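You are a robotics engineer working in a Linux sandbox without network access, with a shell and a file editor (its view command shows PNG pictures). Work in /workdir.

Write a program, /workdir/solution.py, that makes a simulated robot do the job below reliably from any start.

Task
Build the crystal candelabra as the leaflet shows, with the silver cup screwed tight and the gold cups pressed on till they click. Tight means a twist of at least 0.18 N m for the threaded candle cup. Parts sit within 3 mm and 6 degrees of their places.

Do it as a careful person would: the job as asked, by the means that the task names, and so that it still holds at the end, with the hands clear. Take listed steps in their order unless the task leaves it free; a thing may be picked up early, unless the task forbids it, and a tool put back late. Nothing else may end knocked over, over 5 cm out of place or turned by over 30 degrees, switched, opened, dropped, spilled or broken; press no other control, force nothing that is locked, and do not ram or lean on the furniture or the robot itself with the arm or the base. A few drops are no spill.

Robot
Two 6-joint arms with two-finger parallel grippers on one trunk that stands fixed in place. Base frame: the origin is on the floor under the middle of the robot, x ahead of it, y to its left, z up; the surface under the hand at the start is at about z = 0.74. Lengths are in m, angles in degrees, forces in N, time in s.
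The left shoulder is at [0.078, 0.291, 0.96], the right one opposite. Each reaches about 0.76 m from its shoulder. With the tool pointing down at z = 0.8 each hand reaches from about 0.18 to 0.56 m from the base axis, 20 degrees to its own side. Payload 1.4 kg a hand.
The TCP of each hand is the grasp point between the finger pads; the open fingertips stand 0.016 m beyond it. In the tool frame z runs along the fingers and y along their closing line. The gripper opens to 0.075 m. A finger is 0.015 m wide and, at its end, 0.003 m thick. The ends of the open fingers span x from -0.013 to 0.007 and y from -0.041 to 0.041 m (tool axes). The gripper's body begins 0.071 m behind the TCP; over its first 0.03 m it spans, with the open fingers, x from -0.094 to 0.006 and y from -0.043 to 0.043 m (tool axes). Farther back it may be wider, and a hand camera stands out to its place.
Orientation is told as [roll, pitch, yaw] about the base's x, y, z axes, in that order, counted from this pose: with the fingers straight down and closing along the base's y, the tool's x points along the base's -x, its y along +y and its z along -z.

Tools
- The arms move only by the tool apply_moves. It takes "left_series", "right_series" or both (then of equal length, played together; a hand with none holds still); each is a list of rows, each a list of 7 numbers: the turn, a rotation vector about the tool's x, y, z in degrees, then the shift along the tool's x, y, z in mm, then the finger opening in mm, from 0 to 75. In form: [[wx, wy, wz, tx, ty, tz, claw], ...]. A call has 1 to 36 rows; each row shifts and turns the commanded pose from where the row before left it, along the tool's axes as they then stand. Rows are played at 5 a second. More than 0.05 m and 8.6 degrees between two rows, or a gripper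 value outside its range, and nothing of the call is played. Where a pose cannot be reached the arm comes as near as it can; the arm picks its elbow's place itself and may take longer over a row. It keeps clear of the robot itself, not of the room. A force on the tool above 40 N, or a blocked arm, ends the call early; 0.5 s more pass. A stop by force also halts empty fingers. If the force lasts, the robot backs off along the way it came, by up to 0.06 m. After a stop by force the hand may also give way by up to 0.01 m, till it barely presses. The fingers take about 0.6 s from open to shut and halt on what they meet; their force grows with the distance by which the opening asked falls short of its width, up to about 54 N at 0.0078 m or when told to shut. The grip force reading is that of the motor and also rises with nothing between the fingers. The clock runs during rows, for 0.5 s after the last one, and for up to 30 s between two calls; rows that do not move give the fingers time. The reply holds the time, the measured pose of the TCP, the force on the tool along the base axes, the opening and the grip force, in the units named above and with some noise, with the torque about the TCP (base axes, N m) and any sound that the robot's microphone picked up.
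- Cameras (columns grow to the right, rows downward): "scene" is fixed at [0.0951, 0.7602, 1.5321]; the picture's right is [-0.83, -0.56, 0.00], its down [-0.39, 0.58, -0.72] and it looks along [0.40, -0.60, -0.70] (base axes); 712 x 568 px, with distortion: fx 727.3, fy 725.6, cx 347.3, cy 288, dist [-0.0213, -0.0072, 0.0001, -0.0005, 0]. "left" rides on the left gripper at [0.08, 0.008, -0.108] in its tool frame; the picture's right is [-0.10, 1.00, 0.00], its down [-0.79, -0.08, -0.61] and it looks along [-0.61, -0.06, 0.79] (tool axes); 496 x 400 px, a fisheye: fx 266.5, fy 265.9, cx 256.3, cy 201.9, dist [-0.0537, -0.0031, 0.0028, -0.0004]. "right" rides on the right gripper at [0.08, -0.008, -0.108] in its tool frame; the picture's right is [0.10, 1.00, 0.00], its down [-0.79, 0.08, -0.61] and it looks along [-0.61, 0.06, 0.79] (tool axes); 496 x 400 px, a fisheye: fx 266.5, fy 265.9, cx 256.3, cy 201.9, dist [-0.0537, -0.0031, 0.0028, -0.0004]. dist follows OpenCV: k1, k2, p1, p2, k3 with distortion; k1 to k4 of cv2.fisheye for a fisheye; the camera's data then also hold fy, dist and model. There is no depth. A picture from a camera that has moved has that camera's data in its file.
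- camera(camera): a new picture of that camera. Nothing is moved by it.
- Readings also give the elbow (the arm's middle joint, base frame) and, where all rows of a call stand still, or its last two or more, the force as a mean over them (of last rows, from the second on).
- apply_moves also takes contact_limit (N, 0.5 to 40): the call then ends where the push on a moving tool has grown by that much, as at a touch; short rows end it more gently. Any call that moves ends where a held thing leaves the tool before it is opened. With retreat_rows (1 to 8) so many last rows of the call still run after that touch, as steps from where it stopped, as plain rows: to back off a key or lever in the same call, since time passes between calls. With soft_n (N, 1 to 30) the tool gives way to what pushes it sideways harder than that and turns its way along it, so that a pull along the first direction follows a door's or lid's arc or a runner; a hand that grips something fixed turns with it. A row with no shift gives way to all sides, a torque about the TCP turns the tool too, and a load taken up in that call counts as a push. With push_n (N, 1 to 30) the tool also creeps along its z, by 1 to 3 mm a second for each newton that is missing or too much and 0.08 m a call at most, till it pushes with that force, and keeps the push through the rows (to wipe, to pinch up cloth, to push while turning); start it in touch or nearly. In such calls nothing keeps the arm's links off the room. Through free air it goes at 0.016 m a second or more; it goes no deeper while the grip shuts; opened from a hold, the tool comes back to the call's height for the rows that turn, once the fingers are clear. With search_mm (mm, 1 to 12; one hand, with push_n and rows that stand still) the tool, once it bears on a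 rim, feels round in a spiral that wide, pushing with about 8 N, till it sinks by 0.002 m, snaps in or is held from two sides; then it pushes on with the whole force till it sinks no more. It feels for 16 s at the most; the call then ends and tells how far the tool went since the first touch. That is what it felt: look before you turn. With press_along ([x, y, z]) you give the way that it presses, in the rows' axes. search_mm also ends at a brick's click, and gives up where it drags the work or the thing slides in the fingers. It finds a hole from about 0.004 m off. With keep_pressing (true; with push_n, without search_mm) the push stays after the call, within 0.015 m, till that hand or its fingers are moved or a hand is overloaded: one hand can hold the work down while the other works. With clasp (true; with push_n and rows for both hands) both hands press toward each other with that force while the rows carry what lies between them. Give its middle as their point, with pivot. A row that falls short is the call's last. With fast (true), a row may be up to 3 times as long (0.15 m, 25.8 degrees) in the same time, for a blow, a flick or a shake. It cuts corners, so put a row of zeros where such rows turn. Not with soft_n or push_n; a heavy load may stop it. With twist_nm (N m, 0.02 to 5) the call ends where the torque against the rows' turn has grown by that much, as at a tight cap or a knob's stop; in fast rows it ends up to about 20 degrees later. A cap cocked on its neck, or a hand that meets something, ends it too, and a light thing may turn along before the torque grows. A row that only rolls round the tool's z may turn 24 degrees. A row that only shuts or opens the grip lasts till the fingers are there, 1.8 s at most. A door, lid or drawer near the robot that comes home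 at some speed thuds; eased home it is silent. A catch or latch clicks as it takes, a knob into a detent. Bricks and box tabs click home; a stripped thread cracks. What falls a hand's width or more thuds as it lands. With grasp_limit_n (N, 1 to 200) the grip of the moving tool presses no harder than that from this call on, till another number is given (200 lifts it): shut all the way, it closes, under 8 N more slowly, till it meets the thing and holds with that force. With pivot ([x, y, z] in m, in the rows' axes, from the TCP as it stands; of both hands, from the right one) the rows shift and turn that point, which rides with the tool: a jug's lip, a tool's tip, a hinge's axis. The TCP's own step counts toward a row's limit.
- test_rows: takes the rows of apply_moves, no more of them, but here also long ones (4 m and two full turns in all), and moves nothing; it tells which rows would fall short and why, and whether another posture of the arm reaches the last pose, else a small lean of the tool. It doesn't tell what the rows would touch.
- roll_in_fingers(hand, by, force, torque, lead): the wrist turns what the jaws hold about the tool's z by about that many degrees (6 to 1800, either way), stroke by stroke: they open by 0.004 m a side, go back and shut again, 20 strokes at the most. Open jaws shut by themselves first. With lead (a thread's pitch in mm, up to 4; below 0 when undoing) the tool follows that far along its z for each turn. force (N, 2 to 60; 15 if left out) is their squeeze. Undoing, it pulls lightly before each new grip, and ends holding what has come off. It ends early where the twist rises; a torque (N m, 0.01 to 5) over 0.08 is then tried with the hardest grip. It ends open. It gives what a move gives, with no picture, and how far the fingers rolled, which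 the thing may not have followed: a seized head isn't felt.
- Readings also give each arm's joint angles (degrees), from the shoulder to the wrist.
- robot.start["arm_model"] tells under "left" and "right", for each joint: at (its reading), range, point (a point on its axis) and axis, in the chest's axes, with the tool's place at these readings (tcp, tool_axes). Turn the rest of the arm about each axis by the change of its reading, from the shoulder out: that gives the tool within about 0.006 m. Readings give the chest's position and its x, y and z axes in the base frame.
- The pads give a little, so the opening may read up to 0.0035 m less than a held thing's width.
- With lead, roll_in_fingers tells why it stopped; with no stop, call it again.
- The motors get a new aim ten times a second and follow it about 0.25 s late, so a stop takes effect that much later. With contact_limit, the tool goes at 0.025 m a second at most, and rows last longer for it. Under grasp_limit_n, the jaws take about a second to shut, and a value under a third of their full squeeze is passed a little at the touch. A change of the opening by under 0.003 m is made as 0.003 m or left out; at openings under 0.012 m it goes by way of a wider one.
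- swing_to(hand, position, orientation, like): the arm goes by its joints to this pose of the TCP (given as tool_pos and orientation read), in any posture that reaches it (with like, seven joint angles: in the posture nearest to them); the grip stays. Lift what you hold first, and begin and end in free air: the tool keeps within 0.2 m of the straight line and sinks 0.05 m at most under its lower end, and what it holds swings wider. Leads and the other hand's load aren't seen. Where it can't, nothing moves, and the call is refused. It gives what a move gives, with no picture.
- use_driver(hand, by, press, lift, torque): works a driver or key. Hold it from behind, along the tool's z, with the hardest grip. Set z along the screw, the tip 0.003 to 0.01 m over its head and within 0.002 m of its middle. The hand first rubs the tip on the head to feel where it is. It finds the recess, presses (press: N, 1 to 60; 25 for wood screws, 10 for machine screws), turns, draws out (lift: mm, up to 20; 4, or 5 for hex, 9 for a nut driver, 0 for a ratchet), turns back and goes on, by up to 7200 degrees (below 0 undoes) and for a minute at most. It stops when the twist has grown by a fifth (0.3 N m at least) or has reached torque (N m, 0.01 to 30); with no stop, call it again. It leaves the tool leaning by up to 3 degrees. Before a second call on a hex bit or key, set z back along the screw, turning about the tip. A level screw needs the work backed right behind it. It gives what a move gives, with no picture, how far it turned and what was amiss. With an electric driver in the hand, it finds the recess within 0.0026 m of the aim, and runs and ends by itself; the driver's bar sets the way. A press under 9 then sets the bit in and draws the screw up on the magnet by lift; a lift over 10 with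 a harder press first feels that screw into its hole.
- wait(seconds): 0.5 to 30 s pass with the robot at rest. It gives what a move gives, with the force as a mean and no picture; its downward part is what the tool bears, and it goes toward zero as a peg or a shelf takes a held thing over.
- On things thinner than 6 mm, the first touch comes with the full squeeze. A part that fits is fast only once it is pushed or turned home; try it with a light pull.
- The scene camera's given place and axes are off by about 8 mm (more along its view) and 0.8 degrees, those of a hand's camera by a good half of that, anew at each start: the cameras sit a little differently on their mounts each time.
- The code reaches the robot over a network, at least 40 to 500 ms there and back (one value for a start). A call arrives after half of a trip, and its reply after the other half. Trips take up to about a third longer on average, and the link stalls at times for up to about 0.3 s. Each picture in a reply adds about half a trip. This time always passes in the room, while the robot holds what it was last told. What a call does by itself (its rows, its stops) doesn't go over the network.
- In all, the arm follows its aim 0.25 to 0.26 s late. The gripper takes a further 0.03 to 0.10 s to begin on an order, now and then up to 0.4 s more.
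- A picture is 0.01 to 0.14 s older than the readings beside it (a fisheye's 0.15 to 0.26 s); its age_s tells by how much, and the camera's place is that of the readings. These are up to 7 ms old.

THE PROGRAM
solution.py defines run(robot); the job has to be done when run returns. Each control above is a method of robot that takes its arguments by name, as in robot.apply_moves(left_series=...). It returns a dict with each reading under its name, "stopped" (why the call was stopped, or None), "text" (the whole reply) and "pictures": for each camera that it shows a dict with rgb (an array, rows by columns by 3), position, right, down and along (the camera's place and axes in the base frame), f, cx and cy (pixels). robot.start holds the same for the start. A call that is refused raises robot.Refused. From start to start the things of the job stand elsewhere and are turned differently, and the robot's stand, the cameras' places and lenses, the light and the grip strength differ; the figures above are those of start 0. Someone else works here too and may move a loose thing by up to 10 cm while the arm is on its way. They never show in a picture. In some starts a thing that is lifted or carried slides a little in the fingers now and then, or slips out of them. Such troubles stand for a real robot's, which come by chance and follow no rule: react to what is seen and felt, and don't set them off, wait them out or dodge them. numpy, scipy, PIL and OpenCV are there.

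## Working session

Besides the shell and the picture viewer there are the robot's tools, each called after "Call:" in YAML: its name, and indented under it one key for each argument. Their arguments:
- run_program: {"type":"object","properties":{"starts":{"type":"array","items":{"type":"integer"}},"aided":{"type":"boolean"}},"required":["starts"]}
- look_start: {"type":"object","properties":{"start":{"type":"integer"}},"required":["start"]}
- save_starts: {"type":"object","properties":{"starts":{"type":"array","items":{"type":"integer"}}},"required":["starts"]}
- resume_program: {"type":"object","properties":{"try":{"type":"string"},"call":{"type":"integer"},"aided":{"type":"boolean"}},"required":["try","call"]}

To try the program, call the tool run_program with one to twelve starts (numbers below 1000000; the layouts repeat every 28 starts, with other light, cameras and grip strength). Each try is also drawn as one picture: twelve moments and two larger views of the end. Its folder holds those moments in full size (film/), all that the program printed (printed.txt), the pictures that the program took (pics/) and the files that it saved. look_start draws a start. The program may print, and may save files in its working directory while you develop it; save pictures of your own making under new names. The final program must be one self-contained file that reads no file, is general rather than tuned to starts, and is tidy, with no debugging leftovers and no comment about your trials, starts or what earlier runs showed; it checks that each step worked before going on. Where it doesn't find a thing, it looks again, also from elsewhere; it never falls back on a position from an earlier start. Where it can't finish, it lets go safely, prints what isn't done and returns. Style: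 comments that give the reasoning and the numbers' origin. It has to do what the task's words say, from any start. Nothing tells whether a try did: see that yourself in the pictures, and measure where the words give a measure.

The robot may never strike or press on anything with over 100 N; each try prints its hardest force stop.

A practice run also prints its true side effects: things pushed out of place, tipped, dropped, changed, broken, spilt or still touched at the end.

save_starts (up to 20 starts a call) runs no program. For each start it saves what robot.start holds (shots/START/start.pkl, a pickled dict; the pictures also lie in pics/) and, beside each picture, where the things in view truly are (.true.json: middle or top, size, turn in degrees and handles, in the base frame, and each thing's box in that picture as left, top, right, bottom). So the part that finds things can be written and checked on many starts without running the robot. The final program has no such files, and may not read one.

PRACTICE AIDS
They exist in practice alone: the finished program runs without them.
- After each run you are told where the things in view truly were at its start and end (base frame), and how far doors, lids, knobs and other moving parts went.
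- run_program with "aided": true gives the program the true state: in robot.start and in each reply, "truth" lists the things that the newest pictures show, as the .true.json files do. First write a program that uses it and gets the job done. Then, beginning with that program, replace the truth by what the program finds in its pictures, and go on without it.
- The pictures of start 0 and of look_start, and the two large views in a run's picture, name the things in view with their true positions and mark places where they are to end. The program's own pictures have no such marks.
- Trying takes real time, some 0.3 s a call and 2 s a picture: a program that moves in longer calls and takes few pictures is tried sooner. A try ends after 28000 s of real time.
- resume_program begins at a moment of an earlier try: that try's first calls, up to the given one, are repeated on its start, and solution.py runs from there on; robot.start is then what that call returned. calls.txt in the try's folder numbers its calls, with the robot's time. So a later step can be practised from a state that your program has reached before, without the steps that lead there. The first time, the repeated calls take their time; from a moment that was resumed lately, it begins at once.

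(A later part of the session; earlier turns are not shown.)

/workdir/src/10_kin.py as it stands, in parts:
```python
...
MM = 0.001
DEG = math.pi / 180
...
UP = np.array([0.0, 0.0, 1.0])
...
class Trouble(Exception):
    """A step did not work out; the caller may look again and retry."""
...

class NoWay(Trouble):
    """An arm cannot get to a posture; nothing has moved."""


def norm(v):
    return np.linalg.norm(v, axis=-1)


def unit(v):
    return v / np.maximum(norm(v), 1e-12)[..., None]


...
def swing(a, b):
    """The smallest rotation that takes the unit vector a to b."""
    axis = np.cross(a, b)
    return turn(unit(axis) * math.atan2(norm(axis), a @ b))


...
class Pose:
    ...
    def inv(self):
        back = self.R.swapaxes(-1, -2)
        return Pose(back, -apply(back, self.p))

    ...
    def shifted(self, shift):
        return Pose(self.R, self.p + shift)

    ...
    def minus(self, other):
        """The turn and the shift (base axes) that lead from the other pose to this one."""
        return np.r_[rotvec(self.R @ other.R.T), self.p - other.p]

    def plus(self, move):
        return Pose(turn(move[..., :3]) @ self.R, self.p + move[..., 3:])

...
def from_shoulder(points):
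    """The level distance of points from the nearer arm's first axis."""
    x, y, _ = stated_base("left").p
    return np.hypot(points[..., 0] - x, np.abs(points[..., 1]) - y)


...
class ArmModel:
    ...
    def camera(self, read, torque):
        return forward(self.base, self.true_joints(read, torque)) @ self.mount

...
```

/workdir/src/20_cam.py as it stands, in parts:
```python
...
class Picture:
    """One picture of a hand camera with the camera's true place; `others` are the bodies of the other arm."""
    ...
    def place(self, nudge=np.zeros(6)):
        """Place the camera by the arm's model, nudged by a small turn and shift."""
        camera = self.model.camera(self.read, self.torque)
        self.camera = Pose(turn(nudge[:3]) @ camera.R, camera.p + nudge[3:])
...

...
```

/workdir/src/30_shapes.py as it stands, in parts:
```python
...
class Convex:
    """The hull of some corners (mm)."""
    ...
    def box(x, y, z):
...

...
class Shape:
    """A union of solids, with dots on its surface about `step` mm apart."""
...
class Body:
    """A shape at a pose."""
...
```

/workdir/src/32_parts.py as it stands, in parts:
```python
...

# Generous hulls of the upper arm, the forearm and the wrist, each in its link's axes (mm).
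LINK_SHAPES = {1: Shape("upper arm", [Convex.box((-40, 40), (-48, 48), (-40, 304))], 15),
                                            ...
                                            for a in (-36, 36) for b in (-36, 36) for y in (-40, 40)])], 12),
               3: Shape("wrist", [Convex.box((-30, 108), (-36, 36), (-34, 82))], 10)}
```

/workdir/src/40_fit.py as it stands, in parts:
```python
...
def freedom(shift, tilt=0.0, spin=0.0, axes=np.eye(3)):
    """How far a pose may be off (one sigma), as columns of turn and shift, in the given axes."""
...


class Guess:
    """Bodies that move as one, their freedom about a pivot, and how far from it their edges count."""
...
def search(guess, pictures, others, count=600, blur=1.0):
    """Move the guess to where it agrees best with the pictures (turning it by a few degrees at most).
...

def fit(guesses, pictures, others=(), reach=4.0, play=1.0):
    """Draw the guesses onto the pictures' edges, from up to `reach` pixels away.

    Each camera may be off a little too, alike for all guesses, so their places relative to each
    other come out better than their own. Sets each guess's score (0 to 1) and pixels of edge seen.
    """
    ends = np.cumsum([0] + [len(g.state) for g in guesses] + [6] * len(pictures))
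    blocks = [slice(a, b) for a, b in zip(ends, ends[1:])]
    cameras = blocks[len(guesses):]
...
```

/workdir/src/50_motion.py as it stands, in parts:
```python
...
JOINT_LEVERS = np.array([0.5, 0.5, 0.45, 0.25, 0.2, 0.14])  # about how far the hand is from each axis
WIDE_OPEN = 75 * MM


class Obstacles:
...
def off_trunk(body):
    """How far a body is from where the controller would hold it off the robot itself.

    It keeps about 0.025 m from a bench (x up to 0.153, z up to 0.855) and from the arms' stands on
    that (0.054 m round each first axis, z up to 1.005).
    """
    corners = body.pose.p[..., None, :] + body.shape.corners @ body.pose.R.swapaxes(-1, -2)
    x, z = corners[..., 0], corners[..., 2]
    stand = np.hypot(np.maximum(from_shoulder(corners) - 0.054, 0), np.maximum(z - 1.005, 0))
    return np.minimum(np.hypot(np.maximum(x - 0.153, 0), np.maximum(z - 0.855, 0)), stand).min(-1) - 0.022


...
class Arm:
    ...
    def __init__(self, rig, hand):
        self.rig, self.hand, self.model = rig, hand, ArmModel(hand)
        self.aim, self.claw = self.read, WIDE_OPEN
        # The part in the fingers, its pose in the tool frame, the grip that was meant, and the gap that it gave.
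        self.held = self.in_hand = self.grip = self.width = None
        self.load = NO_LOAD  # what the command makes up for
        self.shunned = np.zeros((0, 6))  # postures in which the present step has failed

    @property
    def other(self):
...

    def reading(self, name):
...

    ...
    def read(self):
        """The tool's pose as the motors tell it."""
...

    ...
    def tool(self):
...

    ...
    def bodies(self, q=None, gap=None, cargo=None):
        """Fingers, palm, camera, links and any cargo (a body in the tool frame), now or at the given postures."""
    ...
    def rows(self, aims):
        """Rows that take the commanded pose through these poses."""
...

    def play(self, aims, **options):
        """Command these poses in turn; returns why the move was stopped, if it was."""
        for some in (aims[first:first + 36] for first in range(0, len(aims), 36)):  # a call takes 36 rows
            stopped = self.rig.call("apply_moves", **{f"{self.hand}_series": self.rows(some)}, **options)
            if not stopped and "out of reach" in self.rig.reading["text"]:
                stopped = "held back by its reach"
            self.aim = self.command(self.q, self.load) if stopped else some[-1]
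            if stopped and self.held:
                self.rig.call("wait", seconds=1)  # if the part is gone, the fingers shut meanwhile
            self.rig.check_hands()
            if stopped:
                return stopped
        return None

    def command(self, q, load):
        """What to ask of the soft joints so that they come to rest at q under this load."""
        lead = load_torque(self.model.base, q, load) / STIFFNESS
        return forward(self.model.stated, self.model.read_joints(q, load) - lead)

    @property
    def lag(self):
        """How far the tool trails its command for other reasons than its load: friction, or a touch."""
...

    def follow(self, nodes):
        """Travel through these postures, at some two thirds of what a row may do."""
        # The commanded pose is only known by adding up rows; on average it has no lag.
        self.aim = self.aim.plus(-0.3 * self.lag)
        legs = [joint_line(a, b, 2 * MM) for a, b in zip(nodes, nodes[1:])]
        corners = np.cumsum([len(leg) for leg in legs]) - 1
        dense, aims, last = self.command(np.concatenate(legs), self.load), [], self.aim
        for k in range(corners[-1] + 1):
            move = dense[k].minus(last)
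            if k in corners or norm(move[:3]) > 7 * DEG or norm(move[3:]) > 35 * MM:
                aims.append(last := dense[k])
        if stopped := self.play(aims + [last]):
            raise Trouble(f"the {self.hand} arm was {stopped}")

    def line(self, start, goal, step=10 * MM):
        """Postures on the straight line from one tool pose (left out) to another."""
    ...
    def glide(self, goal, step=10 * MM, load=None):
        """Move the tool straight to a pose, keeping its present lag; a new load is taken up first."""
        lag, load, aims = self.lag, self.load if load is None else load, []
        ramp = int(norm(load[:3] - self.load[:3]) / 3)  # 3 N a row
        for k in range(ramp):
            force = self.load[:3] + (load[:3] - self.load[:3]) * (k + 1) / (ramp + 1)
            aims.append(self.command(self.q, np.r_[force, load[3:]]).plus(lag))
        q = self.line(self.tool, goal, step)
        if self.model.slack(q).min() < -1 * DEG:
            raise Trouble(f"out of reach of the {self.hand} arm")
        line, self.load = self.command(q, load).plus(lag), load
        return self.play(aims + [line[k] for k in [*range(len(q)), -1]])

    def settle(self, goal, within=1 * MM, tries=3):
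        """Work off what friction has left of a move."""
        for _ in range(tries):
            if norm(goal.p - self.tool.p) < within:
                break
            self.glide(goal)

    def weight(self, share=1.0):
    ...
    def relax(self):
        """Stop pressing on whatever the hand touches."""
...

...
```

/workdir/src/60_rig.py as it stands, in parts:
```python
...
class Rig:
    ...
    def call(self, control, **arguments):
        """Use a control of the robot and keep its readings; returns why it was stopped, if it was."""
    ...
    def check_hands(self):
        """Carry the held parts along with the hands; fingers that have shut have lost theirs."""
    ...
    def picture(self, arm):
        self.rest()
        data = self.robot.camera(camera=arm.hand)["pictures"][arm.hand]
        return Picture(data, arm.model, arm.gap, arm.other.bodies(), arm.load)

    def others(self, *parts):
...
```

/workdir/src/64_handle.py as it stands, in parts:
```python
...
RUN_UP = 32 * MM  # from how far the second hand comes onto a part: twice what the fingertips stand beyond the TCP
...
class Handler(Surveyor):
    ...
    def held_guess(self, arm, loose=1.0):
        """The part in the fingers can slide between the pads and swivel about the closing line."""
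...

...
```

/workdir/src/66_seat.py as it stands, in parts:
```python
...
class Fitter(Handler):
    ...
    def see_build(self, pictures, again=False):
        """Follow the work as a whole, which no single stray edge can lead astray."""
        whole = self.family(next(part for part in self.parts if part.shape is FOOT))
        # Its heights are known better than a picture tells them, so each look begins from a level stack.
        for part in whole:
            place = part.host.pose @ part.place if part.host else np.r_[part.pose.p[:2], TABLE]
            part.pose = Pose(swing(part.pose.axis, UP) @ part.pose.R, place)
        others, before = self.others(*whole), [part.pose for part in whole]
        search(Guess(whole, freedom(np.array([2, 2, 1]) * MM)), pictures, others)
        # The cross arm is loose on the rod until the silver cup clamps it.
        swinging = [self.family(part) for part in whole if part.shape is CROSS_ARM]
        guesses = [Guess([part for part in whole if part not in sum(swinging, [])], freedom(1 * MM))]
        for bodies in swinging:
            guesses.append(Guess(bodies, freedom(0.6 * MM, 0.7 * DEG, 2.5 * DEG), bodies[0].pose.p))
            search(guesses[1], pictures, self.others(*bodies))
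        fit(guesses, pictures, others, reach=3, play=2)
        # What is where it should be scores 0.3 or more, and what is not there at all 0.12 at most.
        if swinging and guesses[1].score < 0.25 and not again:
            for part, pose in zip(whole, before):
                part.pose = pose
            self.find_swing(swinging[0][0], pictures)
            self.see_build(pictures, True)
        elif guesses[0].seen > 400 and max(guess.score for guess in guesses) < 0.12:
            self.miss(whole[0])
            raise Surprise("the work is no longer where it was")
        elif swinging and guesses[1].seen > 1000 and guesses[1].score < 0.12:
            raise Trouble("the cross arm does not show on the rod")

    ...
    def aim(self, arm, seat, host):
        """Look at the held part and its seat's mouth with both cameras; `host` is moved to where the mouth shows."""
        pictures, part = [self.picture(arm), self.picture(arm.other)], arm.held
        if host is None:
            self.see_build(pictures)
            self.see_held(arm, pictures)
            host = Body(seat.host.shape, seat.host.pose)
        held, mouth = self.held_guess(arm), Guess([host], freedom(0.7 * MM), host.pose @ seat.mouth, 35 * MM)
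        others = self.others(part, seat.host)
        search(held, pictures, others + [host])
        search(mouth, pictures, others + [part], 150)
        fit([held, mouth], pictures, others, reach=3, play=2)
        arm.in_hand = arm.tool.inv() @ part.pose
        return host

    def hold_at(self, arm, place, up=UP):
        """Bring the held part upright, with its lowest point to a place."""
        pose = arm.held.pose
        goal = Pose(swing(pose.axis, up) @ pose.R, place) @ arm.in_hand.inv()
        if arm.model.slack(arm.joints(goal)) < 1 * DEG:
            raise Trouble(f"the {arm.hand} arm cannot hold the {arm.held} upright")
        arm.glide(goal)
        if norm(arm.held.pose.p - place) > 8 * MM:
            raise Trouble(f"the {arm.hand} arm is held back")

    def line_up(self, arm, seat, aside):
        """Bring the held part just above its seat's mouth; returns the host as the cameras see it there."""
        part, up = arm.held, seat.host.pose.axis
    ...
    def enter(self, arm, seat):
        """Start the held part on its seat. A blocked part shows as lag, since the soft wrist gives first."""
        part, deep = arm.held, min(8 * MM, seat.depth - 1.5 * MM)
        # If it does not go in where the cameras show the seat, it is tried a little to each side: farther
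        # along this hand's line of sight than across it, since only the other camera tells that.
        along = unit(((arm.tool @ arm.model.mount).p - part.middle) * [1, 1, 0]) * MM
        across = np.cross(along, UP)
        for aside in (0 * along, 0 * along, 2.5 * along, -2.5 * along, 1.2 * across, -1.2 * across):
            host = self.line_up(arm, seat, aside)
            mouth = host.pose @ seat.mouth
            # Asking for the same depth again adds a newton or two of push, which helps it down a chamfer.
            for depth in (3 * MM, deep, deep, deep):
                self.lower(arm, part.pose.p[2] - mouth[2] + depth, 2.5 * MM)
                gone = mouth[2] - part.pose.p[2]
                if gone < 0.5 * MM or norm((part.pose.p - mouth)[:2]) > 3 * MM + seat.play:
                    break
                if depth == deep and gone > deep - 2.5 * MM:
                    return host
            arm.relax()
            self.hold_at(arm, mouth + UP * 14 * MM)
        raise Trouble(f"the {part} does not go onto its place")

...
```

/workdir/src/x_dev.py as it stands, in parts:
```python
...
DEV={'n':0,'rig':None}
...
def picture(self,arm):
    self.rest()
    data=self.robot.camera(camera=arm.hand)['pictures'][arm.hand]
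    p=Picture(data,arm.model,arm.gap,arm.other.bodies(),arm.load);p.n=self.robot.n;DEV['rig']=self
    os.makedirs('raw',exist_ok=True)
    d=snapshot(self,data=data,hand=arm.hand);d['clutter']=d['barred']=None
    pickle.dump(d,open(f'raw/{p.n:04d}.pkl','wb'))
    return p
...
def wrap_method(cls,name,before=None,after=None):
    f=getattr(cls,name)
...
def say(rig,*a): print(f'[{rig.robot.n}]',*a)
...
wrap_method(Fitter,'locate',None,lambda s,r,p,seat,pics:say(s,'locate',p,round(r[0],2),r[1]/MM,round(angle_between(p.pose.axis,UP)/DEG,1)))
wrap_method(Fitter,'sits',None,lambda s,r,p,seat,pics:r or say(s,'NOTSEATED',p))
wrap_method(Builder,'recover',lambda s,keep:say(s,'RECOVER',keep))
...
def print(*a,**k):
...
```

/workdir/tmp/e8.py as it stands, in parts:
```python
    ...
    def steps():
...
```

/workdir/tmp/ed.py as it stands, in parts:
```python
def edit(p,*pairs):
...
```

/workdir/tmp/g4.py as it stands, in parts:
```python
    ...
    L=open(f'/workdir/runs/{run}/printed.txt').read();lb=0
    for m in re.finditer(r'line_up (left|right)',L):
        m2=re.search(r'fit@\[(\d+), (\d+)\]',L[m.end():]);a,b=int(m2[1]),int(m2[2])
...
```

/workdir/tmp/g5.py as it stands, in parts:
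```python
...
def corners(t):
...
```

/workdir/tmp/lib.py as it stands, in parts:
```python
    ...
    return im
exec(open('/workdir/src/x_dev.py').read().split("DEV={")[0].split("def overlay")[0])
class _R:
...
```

```bash
cd /workdir; python3 - <<'E'
import re,glob,numpy as np,collections
S=collections.defaultdict(list)
for f in sorted(glob.glob('/workdir/runs/04[6-9]*/printed.txt')+glob.glob('/workdir/runs/05[01]*/printed.txt')):
    t=open(f).read()
    for m in re.finditer(r'fit@\[(\d+), (\d+)\] ([a-z ]+) s=([\d.]+) n=(\d+) .*?; ([a-z ]+) s=([\d.]+) n=(\d+).*\n(?:   \[.*\n)*\[\d+\] lined',t):
        S[m[3]].append((float(m[4]),int(m[5]),float(m[7]),f.split('/')[3][4:]+'@'+m[1]))
for k,v in S.items():
    print(k,len(v),'median',np.median([x[0] for x in v]),'low',sorted(v)[:3],'\n     mouth median',np.median([x[2] for x in v]),[(x[2],x[3]) for x in sorted(v,key=lambda x:x[2])[:3]])
E
grep -n "settle\|\.glide(" src/*.py | grep -v x_ | cut -c1-150
```

```text
large ball 58 median 0.47 low [(0.33, 372, 0.47, 'start30@198'), (0.33, 391, 0.45, 'start24@287'), (0.35, 376, 0.5, 'start19@284')] 
     mouth median 0.575 [(0.36, 'start21@186'), (0.37, 'start20@184'), (0.43, 'start21@261')]
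spacer ring 28 median 0.53 low [(0.35, 291, 0.56, 'start22@268'), (0.37, 295, 0.55, 'start20@221'), (0.42, 341, 0.55, 'start30@235')] 
     mouth median 0.555 [(0.36, 'start33@279'), (0.44, 'start42@243'), (0.45, 'start32@317')]
cross arm 28 median 0.46 low [(0.37, 3244, 0.67, 'start24@339'), (0.4, 3472, 0.55, 'start29@286'), (0.4, 3585, 0.42, 'start33@348')] 
     mouth median 0.565 [(0.19, 'start20@293'), (0.24, 'start31@321'), (0.4, 'start23@314')]
drop 119 median 0.46 low [(0.31, 328, 0.63, 'start17@362'), (0.34, 314, 0.44, 'start24@463'), (0.34, 331, 0.5, 'start20@459')] 
     mouth median 0.5 [(0.29, 'start40@445'), (0.34, 'start35@364'), (0.36, 'start65@350')]
small ball 29 median 0.5 low [(0.4, 253, 0.44, 'start24@569'), (0.43, 314, 0.37, 'start40@602'), (0.44, 258, 0.57, 'start65@495')] 
     mouth median 0.57 [(0.35, 'start33@522'), (0.37, 'start40@602'), (0.4, 'start42@491')]
drip dish 86 median 0.41 low [(0.26, 1021, 0.2, 'start38@529'), (0.29, 833, 0.37, 'start42@553'), (0.3, 566, 0.4, 'start44@557')] 
     mouth median 0.39 [(0.2, 'start38@529'), (0.21, 'start30@545'), (0.3, 'start36@594')]
silver cup 28 median 0.46 low [(0.36, 446, 0.22, 'start22@794'), (0.39, 456, 0.27, 'start18@669'), (0.39, 486, 0.21, 'start24@711')] 
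     mouth median 0.355 [(0.21, 'start24@711'), (0.22, 'start22@794'), (0.23, 'start43@708')]
gold cup 62 median 0.49 low [(0.36, 570, 0.36, 'start24@860'), (0.39, 486, 0.27, 'start18@816'), (0.39, 511, 0.32, 'start65@810')] 
     mouth median 0.36 [(0.11, 'start18@761'), (0.19, 'start40@893'), (0.22, 'start44@700')]
candle 81 median 0.52 low [(0.4, 506, 0.34, 'start24@901'), (0.4, 585, 0.41, 'start33@911'), (0.41, 572, 0.38, 'start65@847')] 
     mouth median 0.46 [(0.33, 'start19@980'), (0.34, 'start24@901'), (0.34, 'start30@847')]
src/50_motion.py:253:    def settle(self, goal, within=1 * MM, tries=3):
src/50_motion.py:258:            self.glide(goal)
src/64_handle.py:62:        arm.settle(tool(reach.way / 2), 2 * MM, 1)
src/64_handle.py:63:        arm.glide(tool(0))
src/64_handle.py:64:        arm.settle(tool(0), 1.2 * MM)
src/64_handle.py:69:            arm.glide(tool(-UP * reach.lift * share))
src/64_handle.py:78:        arm.glide(up if arm.model.slack(arm.joints(up)) > 0 else arm.tool.shifted(reach.way), load=arm.weight())
src/64_handle.py:126:            arm.glide(arm.tool, load=arm.weight(0))
src/64_handle.py:138:        arm.glide(tool.shifted(ways[np.argmax(room)]), load=NO_LOAD)
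src/64_handle.py:177:        taker.glide(tool.shifted(-tool.axis * RUN_UP / 2))
src/64_handle.py:178:        taker.glide(tool)
src/64_handle.py:179:        taker.settle(tool, 1.2 * MM)
src/64_handle.py:185:        taker.glide(taker.tool, load=taker.weight())
src/64_handle.py:197:                    arm.glide(corner, 20 * MM)
src/64_handle.py:201:        arm.glide(tool, 6 * MM)
src/64_handle.py:202:        arm.settle(tool, 1.5 * MM, 2)
src/66_seat.py:150:        arm.glide(goal)
src/66_seat.py:172:        arm.glide(arm.tool.shifted(-UP * depth), step)
src/66_seat.py:253:        arm.glide(arm.tool, load=NO_LOAD)
src/66_seat.py:265:        arm.glide(put.tool, 6 * MM)
src/66_seat.py:266:        arm.settle(put.tool, 1.2 * MM)
src/66_seat.py:288:        arm.glide(tools[at], 6 * MM)
src/66_seat.py:289:        arm.settle(tools[at], 1.2 * MM)
src/70_build.py:169:                    arm.glide(forward(arm.model.base, q[max(0, np.argmin(np.r_[arm.model.slack(q) > 0, False]) - 1)]))
```

```bash
cd /workdir; cat runs/04[5-8]*/printed.txt runs/05[01]*/printed.txt | grep -E "^   \[[0-9]+\] (apply_moves|wait)" | sed -E 's/^ *\[[0-9]+\] *//; s/[0-9]+(\.[0-9]+)?/N/g; s/left|right/H/g' | cut -c1-190 | sort | uniq -c | sort -rn | head -24; grep -h "closed" runs/04[5-8]*/printed.txt runs/05[01]*/printed.txt | python3 -c "
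import sys,re,numpy as np
L=[np.linalg.norm([float(x) for x in re.search(r'lag \[(.*)\]',l)[1].split()]) for l in sys.stdin if 'lag' in l];print(len(L),np.percentile(L,[50,90,99]),sorted(np.round(L,1))[-8:])"
```

```text
    321 apply_moves: stops so far: N, the hardest at N N
     87 wait: stops so far: N, the hardest at N N
     58 apply_moves: heard: snap
     30 apply_moves: stopped in row N (H hand): the torque grew by the amount asked; the commanded pose is now the measured one
      6 apply_moves: stopped in row N (H hand): the held thing H the tool; the commanded pose is now the measured one
      3 apply_moves: the H forearm leant on something, up to N N | hardest press of base, trunk or arm so far: N N | stops so far: N
      3 apply_moves: the H forearm leant on something, up to N N
      2 apply_moves: heard: snap | stops so far: N, the hardest at N N
      1 apply_moves: the H forearm leant on something, up to N N | hardest press of base, trunk or arm so far: N N | stops so far: N | stopped in row N (H hand): the arm was blocked (forearm on some
      1 apply_moves: stops so far: N, the hardest at N N | stopped in row N (H hand): the torque grew by the amount asked; the commanded pose is now the measured one
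      1 apply_moves: stops so far: N, the hardest at N N | stopped in row N (H hand): the force on the tool passed its limit at N N (the readings are from after the stop); the commanded pose is now 
      1 apply_moves: heard: thud, thud
      1 apply_moves: heard: thud | stopped in row N (H hand): the held thing H the tool; the commanded pose is now the measured one
      1 apply_moves: heard: thud
789 [1.55222421 3.06293772 5.98111065] [np.float64(6.1), np.float64(6.7), np.float64(7.2), np.float64(9.5), np.float64(9.6), np.float64(11.0), np.float64(18.2), np.float64(46.5)]
```

```bash
cd /workdir; cp -r src old/src_ctx14; cd tmp; cat > p1.py <<'E'
from ed import edit
edit('32_parts.py',
('''               3: Shape("wrist", [Convex.box((-30, 108), (-36, 36), (-34, 82))], 10)}''',
'''               3: Shape("wrist", [Convex([(x, y, z) for x, z in ((-34, -34), (-34, 36), (28, 98), (108, 98), (108, -34))
                                          for y in (-36, 36)])], 10)}'''),
('''# Generous hulls of the upper arm, the forearm and the wrist, each in its link's axes (mm).''',
'''# Hulls of the upper arm, the forearm and the wrist with its motor, each in its link's axes (mm); they are some
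# 5 mm larger than the links show in the other hand's pictures.'''))
edit('10_kin.py',
('''class NoWay(Trouble):''','''class Blocked(Trouble):
    """An arm has met something on its way."""


class NoWay(Trouble):'''))
edit('50_motion.py',
('''    It keeps about 0.025 m from a bench (x up to 0.153, z up to 0.855) and from the arms' stands on
    that (0.054 m round each first axis, z up to 1.005).
''','''    It keeps about 0.025 m from a bench (x up to 0.153, z up to 0.855), from the arms' stands on that
    (0.054 m round each first axis, z up to 1.005) and from the mast between them (0.03 m round x = -0.05).
'''),
('''    x, z = corners[..., 0], corners[..., 2]
    stand = np.hypot(np.maximum(from_shoulder(corners) - 0.054, 0), np.maximum(z - 1.005, 0))
    return np.minimum(np.hypot(np.maximum(x - 0.153, 0), np.maximum(z - 0.855, 0)), stand).min(-1) - 0.022
''','''    x, y, z = np.moveaxis(corners, -1, 0)
    bench = np.hypot(np.maximum(x - 0.153, 0), np.maximum(z - 0.855, 0))
    stand = np.hypot(np.maximum(from_shoulder(corners) - 0.054, 0), np.maximum(z - 1.005, 0))
    return np.minimum.reduce([bench, stand, np.hypot(x + 0.05, y) - 0.03]).min(-1) - 0.022
'''),
('''        self.shunned = np.zeros((0, 6))  # postures in which the present step has failed
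''','''        self.shunned = np.zeros((0, 6))  # postures in which the present step has failed
        self.nudge = np.zeros(6)  # the turn and shift by which its camera is known to be off, until it moves
'''),
('''    def play(self, aims, **options):
        """Command these poses in turn; returns why the move was stopped, if it was."""
        for some in (aims[first:first + 36] for first in range(0, len(aims), 36)):  # a call takes 36 rows
            stopped = self.rig.call("apply_moves", **{f"{self.hand}_series": self.rows(some)}, **options)
            if not stopped and "out of reach" in self.rig.reading["text"]:
                stopped = "held back by its reach"
            self.aim = self.command(self.q, self.load) if stopped else some[-1]
            if stopped and self.held:
                self.rig.call("wait", seconds=1)  # if the part is gone, the fingers shut meanwhile
            self.rig.check_hands()
            if stopped:
                return stopped
        return None
''','''    def play(self, aims, **options):
        """Command these poses in turn; returns why the move ended early, if it did."""
        steps, self.nudge = [], np.zeros(6)
        for last, aim in zip([self.aim] + aims, aims):
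            move = aim.minus(last)
            count = 1 + int(max(norm(move[:3]) / (8.5 * DEG), norm(move[3:]) / (49 * MM)))  # the most for one row
            steps += [last.plus(move * k / count) for k in range(1, count)] + [aim]
        for some in (steps[first:first + 36] for first in range(0, len(steps), 36)):  # a call takes 36 rows
            stopped = self.rig.call("apply_moves", **{f"{self.hand}_series": self.rows(some)}, **options)
            text = self.rig.reading["text"]
            stopped = stopped or (SHORT_OF_REACH if "out of reach" in text else None)
            self.aim = self.command(self.q, self.load) if stopped else some[-1]
            if stopped and self.held:
                self.rig.call("wait", seconds=1)  # if the part is gone, the fingers shut meanwhile
            self.rig.check_hands()
            if stopped or "leant on" in text:
                return stopped or "leaning on something"
        return None
'''),
('''WIDE_OPEN = 75 * MM
''','''WIDE_OPEN = 75 * MM
SHORT_OF_REACH = "held back by its reach"
'''),
('''            raise Trouble(f"the {self.hand} arm was {stopped}")

    def line(''','''            raise Blocked(f"the {self.hand} arm was {stopped}")

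    def line('''),
('''        return self.play(aims + [line[k] for k in [*range(len(q)), -1]])

    def settle(self, goal, within=1 * MM, tries=3):
        """Work off what friction has left of a move."""
        for _ in range(tries):
            if norm(goal.p - self.tool.p) < within:
                break
            self.glide(goal)
''','''        if (stopped := self.play(aims + [line[k] for k in [*range(len(q)), -1]])) not in (None, SHORT_OF_REACH):
            raise Blocked(f"the {self.hand} arm was {stopped}")

    def come_to(self, goal, step, within, tries):
        """Move the tool straight to a pose, and work off what friction leaves of that, which is 3 mm at most."""
        for _ in range(tries):
            self.glide(goal, step)
            if (short := norm(goal.p - self.tool.p)) > 6 * MM:
                raise Blocked(f"the {self.hand} hand is held back by {short / MM:.0f} mm")
            if short < within:
                break

    def approach(self, goal, way, step=10 * MM):
        """Bring the open hand onto a thing from this offset, with a halt halfway; if it meets anything it goes back."""
        start = self.tool
        try:
            self.come_to(goal.shifted(way / 2), step, 0, 1)
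            self.come_to(goal, step, 1.2 * MM, 4)
        except Blocked:
            self.relax()
            self.glide(start)
            raise
'''))
edit('60_rig.py',
('''        return Picture(data, arm.model, arm.gap, arm.other.bodies(), arm.load)
''','''        picture = Picture(data, arm.model, arm.gap, arm.other.bodies(), arm.load)
        picture.place(arm.nudge)
        return picture
'''))
edit('x_dev.py',("p.n=self.robot.n;DEV['rig']=self","p.place(arm.nudge);p.n=self.robot.n;DEV['rig']=self"))
edit('64_handle.py',
('''        arm.settle(tool(reach.way / 2), 2 * MM, 1)
        arm.glide(tool(0))
        arm.settle(tool(0), 1.2 * MM)
''','''        arm.approach(tool(0), reach.way)
'''),
('''        taker.glide(tool.shifted(-tool.axis * RUN_UP / 2))
        taker.glide(tool)
        taker.settle(tool, 1.2 * MM)
''','''        taker.approach(tool, -tool.axis * RUN_UP)
'''),
('''        arm.glide(tool, 6 * MM)
        arm.settle(tool, 1.5 * MM, 2)
''','''        try:
            arm.come_to(tool, 6 * MM, 1.5 * MM, 3)
        except Blocked:  # a part that sits awry in the fingers touches down early
            if norm(tool.p - arm.tool.p) > 20 * MM:
                raise
            arm.relax()
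'''))
edit('40_fit.py',
('''def fit(guesses, pictures''','''def displacement(bodies, picture, others):
    """By how much one picture shows these bodies off their places, if it clearly does (7 % more merit)."""
    axes = swing(UP, unit(bodies[0].middle - picture.camera.p))
    near, far = (Guess([Body(body.shape, body.pose) for body in bodies], freedom(np.array([1, 1, 0.5]) * size, axes=axes))
                 for size in (0.4 * MM, 3 * MM))
    here, there = (search(guess, [picture], others, 600, 1.5) for guess in (near, far))
    return (far.centre - far.pivot) * (there > 1.07 * here + 20)


def fit(guesses, pictures'''))
edit('66_seat.py',
('''        search(Guess(whole, freedom(np.array([2, 2, 1]) * MM)), pictures, others)
''','''        search(Guess(whole, freedom(np.array([2, 2, 1]) * MM)), pictures, others)
        # In postures unlike those of the survey a camera can be off by more than a fit draws in. So the work is
        # put where the first camera sees it, and the second camera where it agrees with that.
        shift = displacement(whole, pictures[0], others)
        for part in whole:
            part.pose = part.pose.shifted(shift)
        for picture in pictures[1:]:
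            self.arms[picture.hand].nudge[3:] -= displacement(whole, picture, others)
            picture.place(self.arms[picture.hand].nudge)
'''),
('''        fit([held, mouth], pictures, others, reach=3, play=2)
        arm.in_hand = arm.tool.inv() @ part.pose
        return host
''','''        fit([held, mouth], pictures, others, reach=3, play=2)
        arm.in_hand, part.score = arm.tool.inv() @ part.pose, held.score
        if held.score < 0.18:
            arm.grip = arm.grip._replace(square=False)  # so that it is set down and taken anew
            raise Trouble(f"the {part} does not show where it should be in the fingers")
        return host

    def has_given_way(self, arm):
        """Whether the held part has swivelled or slid up in the fingers, as a blocked one may with hardly any lag."""
        part, before = arm.held, arm.held.pose.p
        pictures, guess, others = [self.picture(arm), self.picture(arm.other)], self.held_guess(arm), self.others(part)
        search(guess, pictures, others)
        fit([guess], pictures, others, reach=3, play=2)
        risen, part.pose = (part.pose.p - before)[2], guess.start[0]
        return risen > 3 * MM or guess.score < 0.55 * part.score
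'''),
('''                if depth == deep and gone > deep - 2.5 * MM:
                    return host
''','''                if depth == deep and gone > deep - 2.5 * MM:
                    if self.has_given_way(arm):
                        break
                    return host
'''),
('''        arm.glide(put.tool, 6 * MM)
        arm.settle(put.tool, 1.2 * MM)
''','''        arm.approach(put.tool, put.way, 6 * MM)
'''),
('''        arm.glide(tools[at], 6 * MM)
        arm.settle(tools[at], 1.2 * MM)
''','''        arm.approach(tools[at], UP * 32 * MM, 6 * MM)
'''))
edit('x_dev.py',("wrap_method(Fitter,'sits'","""wrap_method(Fitter,'has_given_way',None,lambda s,r,a:say(s,'GIVENWAY' if r else 'entered',a.held,round(a.held.score,2)))
_disp=displacement
def displacement(b,p,o):
    r=_disp(b,p,o)
    if r.any(): builtins.print(f'   [{p.n}] displaced',p.hand,r/MM)
    return r
wrap_method(Fitter,'sits'"""))
E
python3 p1.py; cat ed.py; cd ..; : > tmp/CK; tmp/build.sh src/x_dev.py; awk 'length>120{print FILENAME": "FNR}' src/[0-9]*.py
```

```text
def edit(p,*pairs):
    p='/workdir/src/'+p;s=open(p).read()
    for a,b in pairs:
        assert s.count(a)==1,(p,a,s.count(a))
        s=s.replace(a,b)
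    open(p,'w').write(s)
src/40_fit.py: 134
```

```bash
cd /workdir; ls; ls src tmp; cat tmp/build.sh; cat tmp/CK; wc -l src/*.py; awk 'length>120{print FILENAME": "FNR}' src/*.py
```

```text
old
pics
runs
shots
solution.py
src
start0
tmp
src:
00_head.py
10_kin.py
20_cam.py
30_shapes.py
32_parts.py
40_fit.py
45_calib.py
47_chart.py
50_motion.py
55_grips.py
60_rig.py
62_survey.py
64_handle.py
66_seat.py
70_build.py
x_base.py
x_dev.py

tmp:
CK
REST
a.png
a0.png
a1.py
a14.png
a2.py
b.png
bl.py
body.py
body2.py
bodydata.pkl
build.sh
c.py
c1.py
c1.txt
c2.py
c2.txt
c3.py
c3a.txt
c3b.txt
c4.py
c5.py
c5a.txt
c5b.txt
c6.py
c7.py
c8.py
c8a.pkl
c8b.pkl
c9.py
cal0.pkl
cal1.pkl
cal14.pkl
camm.py
ce_046_start17.pkl
ce_046_start18.pkl
ce_046_start19.pkl
ce_046_start20.pkl
ce_046_start21.pkl
ce_046_start22.pkl
ce_047_start23.pkl
ce_047_start24.pkl
ce_047_start25.pkl
ce_047_start26.pkl
ce_047_start27.pkl
ce_048_start28.pkl
ce_048_start29.pkl
ce_050_start30.pkl
ce_050_start31.pkl
ce_050_start32.pkl
ce_050_start33.pkl
ce_050_start34.pkl
ce_050_start35.pkl
ce_050_start36.pkl
ce_050_start37.pkl
ce_051_start38.pkl
ce_051_start39.pkl
ce_051_start40.pkl
ce_051_start42.pkl
ce_051_start43.pkl
ce_051_start44.pkl
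ce_051_start65.pkl
ch.py
ch2.py
chk.py
ck.py
ck_foot.pkl
ck_ring.pkl
cov_051_start38.pkl
dbg.py
e10.py
e11.py
e12.py
e13.py
e14.py
e15.py
e2.py
e3.py
e4.py
e40.py
e5.py
e6.py
e7.py
e8.py
e9.py
e_elbow.py
e_reach.py
e_rest.py
ed.py
errm.py
f1.py
fake.py
fing.pkl
g0.png
g1.py
g10.py
g11.py
g12.png
g16.png
g2.py
g20.png
g24.png
g3.py
g4.png
g4.py
g5.py
g6.py
g7.py
g8.png
g8.py
g9.pkl
g9.py
gold17.pkl
h1.py
h1_039_start7.pkl
h2.py
h3.pkl
h3.py
h4.py
h5.py
h6.py
h7.py
h8.npy
h8.py
i1.py
i1a.txt
i1b.txt
i2.py
i3.py
i4.py
i5.py
i6.py
kin0.py
lay.py
lg.sh
lib.py
m1.py
m2.py
m3.py
m4.py
m5.py
m6.py
mos.py
ne_046_start17.pkl
ne_046_start18.pkl
ne_046_start19.pkl
ne_046_start20.pkl
ne_046_start21.pkl
ne_046_start22.pkl
ne_047_start23.pkl
ne_047_start24.pkl
ne_047_start25.pkl
ne_047_start26.pkl
ne_047_start27.pkl
ne_048_start28.pkl
ne_048_start29.pkl
ne_050_start30.pkl
ne_050_start31.pkl
ne_050_start32.pkl
ne_050_start33.pkl
ne_050_start34.pkl
ne_050_start35.pkl
ne_050_start36.pkl
ne_050_start37.pkl
ne_051_start38.pkl
ne_051_start39.pkl
ne_051_start40.pkl
ne_051_start41.pkl
ne_051_start42.pkl
ne_051_start43.pkl
ne_051_start44.pkl
ne_051_start65.pkl
p1.py
pl.py
poses.py
prof.py
rng.py
s0.log
s1.log
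s1.txt
s2.txt
sfm.py
shapefit.py
sheet.py
sitemap.py
st1.py
stock.py
sv.py
t.py
t1.py
t12.py
t13.py
t14.py
t2.py
t3.py
t4.py
tk.py
top.py
view.py
views.pkl
vox0.npy
vox75.npy
w1.pkl
w1.py
w2.py
w3.py
w4.py
w5.py
world0.pkl
world0.py
worlds
#!/bin/bash
# build.sh [extra files...]: solution.py = numbered modules + extras
cd /workdir && cat src/[0-9]*.py "$@" > solution.py && python3 -c "compile(open('solution.py').read(),'s','exec')"
    23 src/00_head.py
   297 src/10_kin.py
    69 src/20_cam.py
   181 src/30_shapes.py
    77 src/32_parts.py
   184 src/40_fit.py
   115 src/45_calib.py
   170 src/47_chart.py
   294 src/50_motion.py
   200 src/55_grips.py
   156 src/60_rig.py
   229 src/62_survey.py
   269 src/64_handle.py
   365 src/66_seat.py
   252 src/70_build.py
    78 src/x_base.py
   138 src/x_dev.py
  3097 total
src/40_fit.py: 134
src/x_base.py: 63
src/x_base.py: 76
src/x_dev.py: 13
src/x_dev.py: 22
src/x_dev.py: 23
src/x_dev.py: 24
src/x_dev.py: 25
src/x_dev.py: 30
src/x_dev.py: 35
src/x_dev.py: 36
src/x_dev.py: 44
src/x_dev.py: 47
src/x_dev.py: 73
src/x_dev.py: 76
src/x_dev.py: 77
src/x_dev.py: 83
src/x_dev.py: 94
src/x_dev.py: 99
src/x_dev.py: 101
src/x_dev.py: 102
src/x_dev.py: 103
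src/x_dev.py: 104
src/x_dev.py: 115
src/x_dev.py: 138
```

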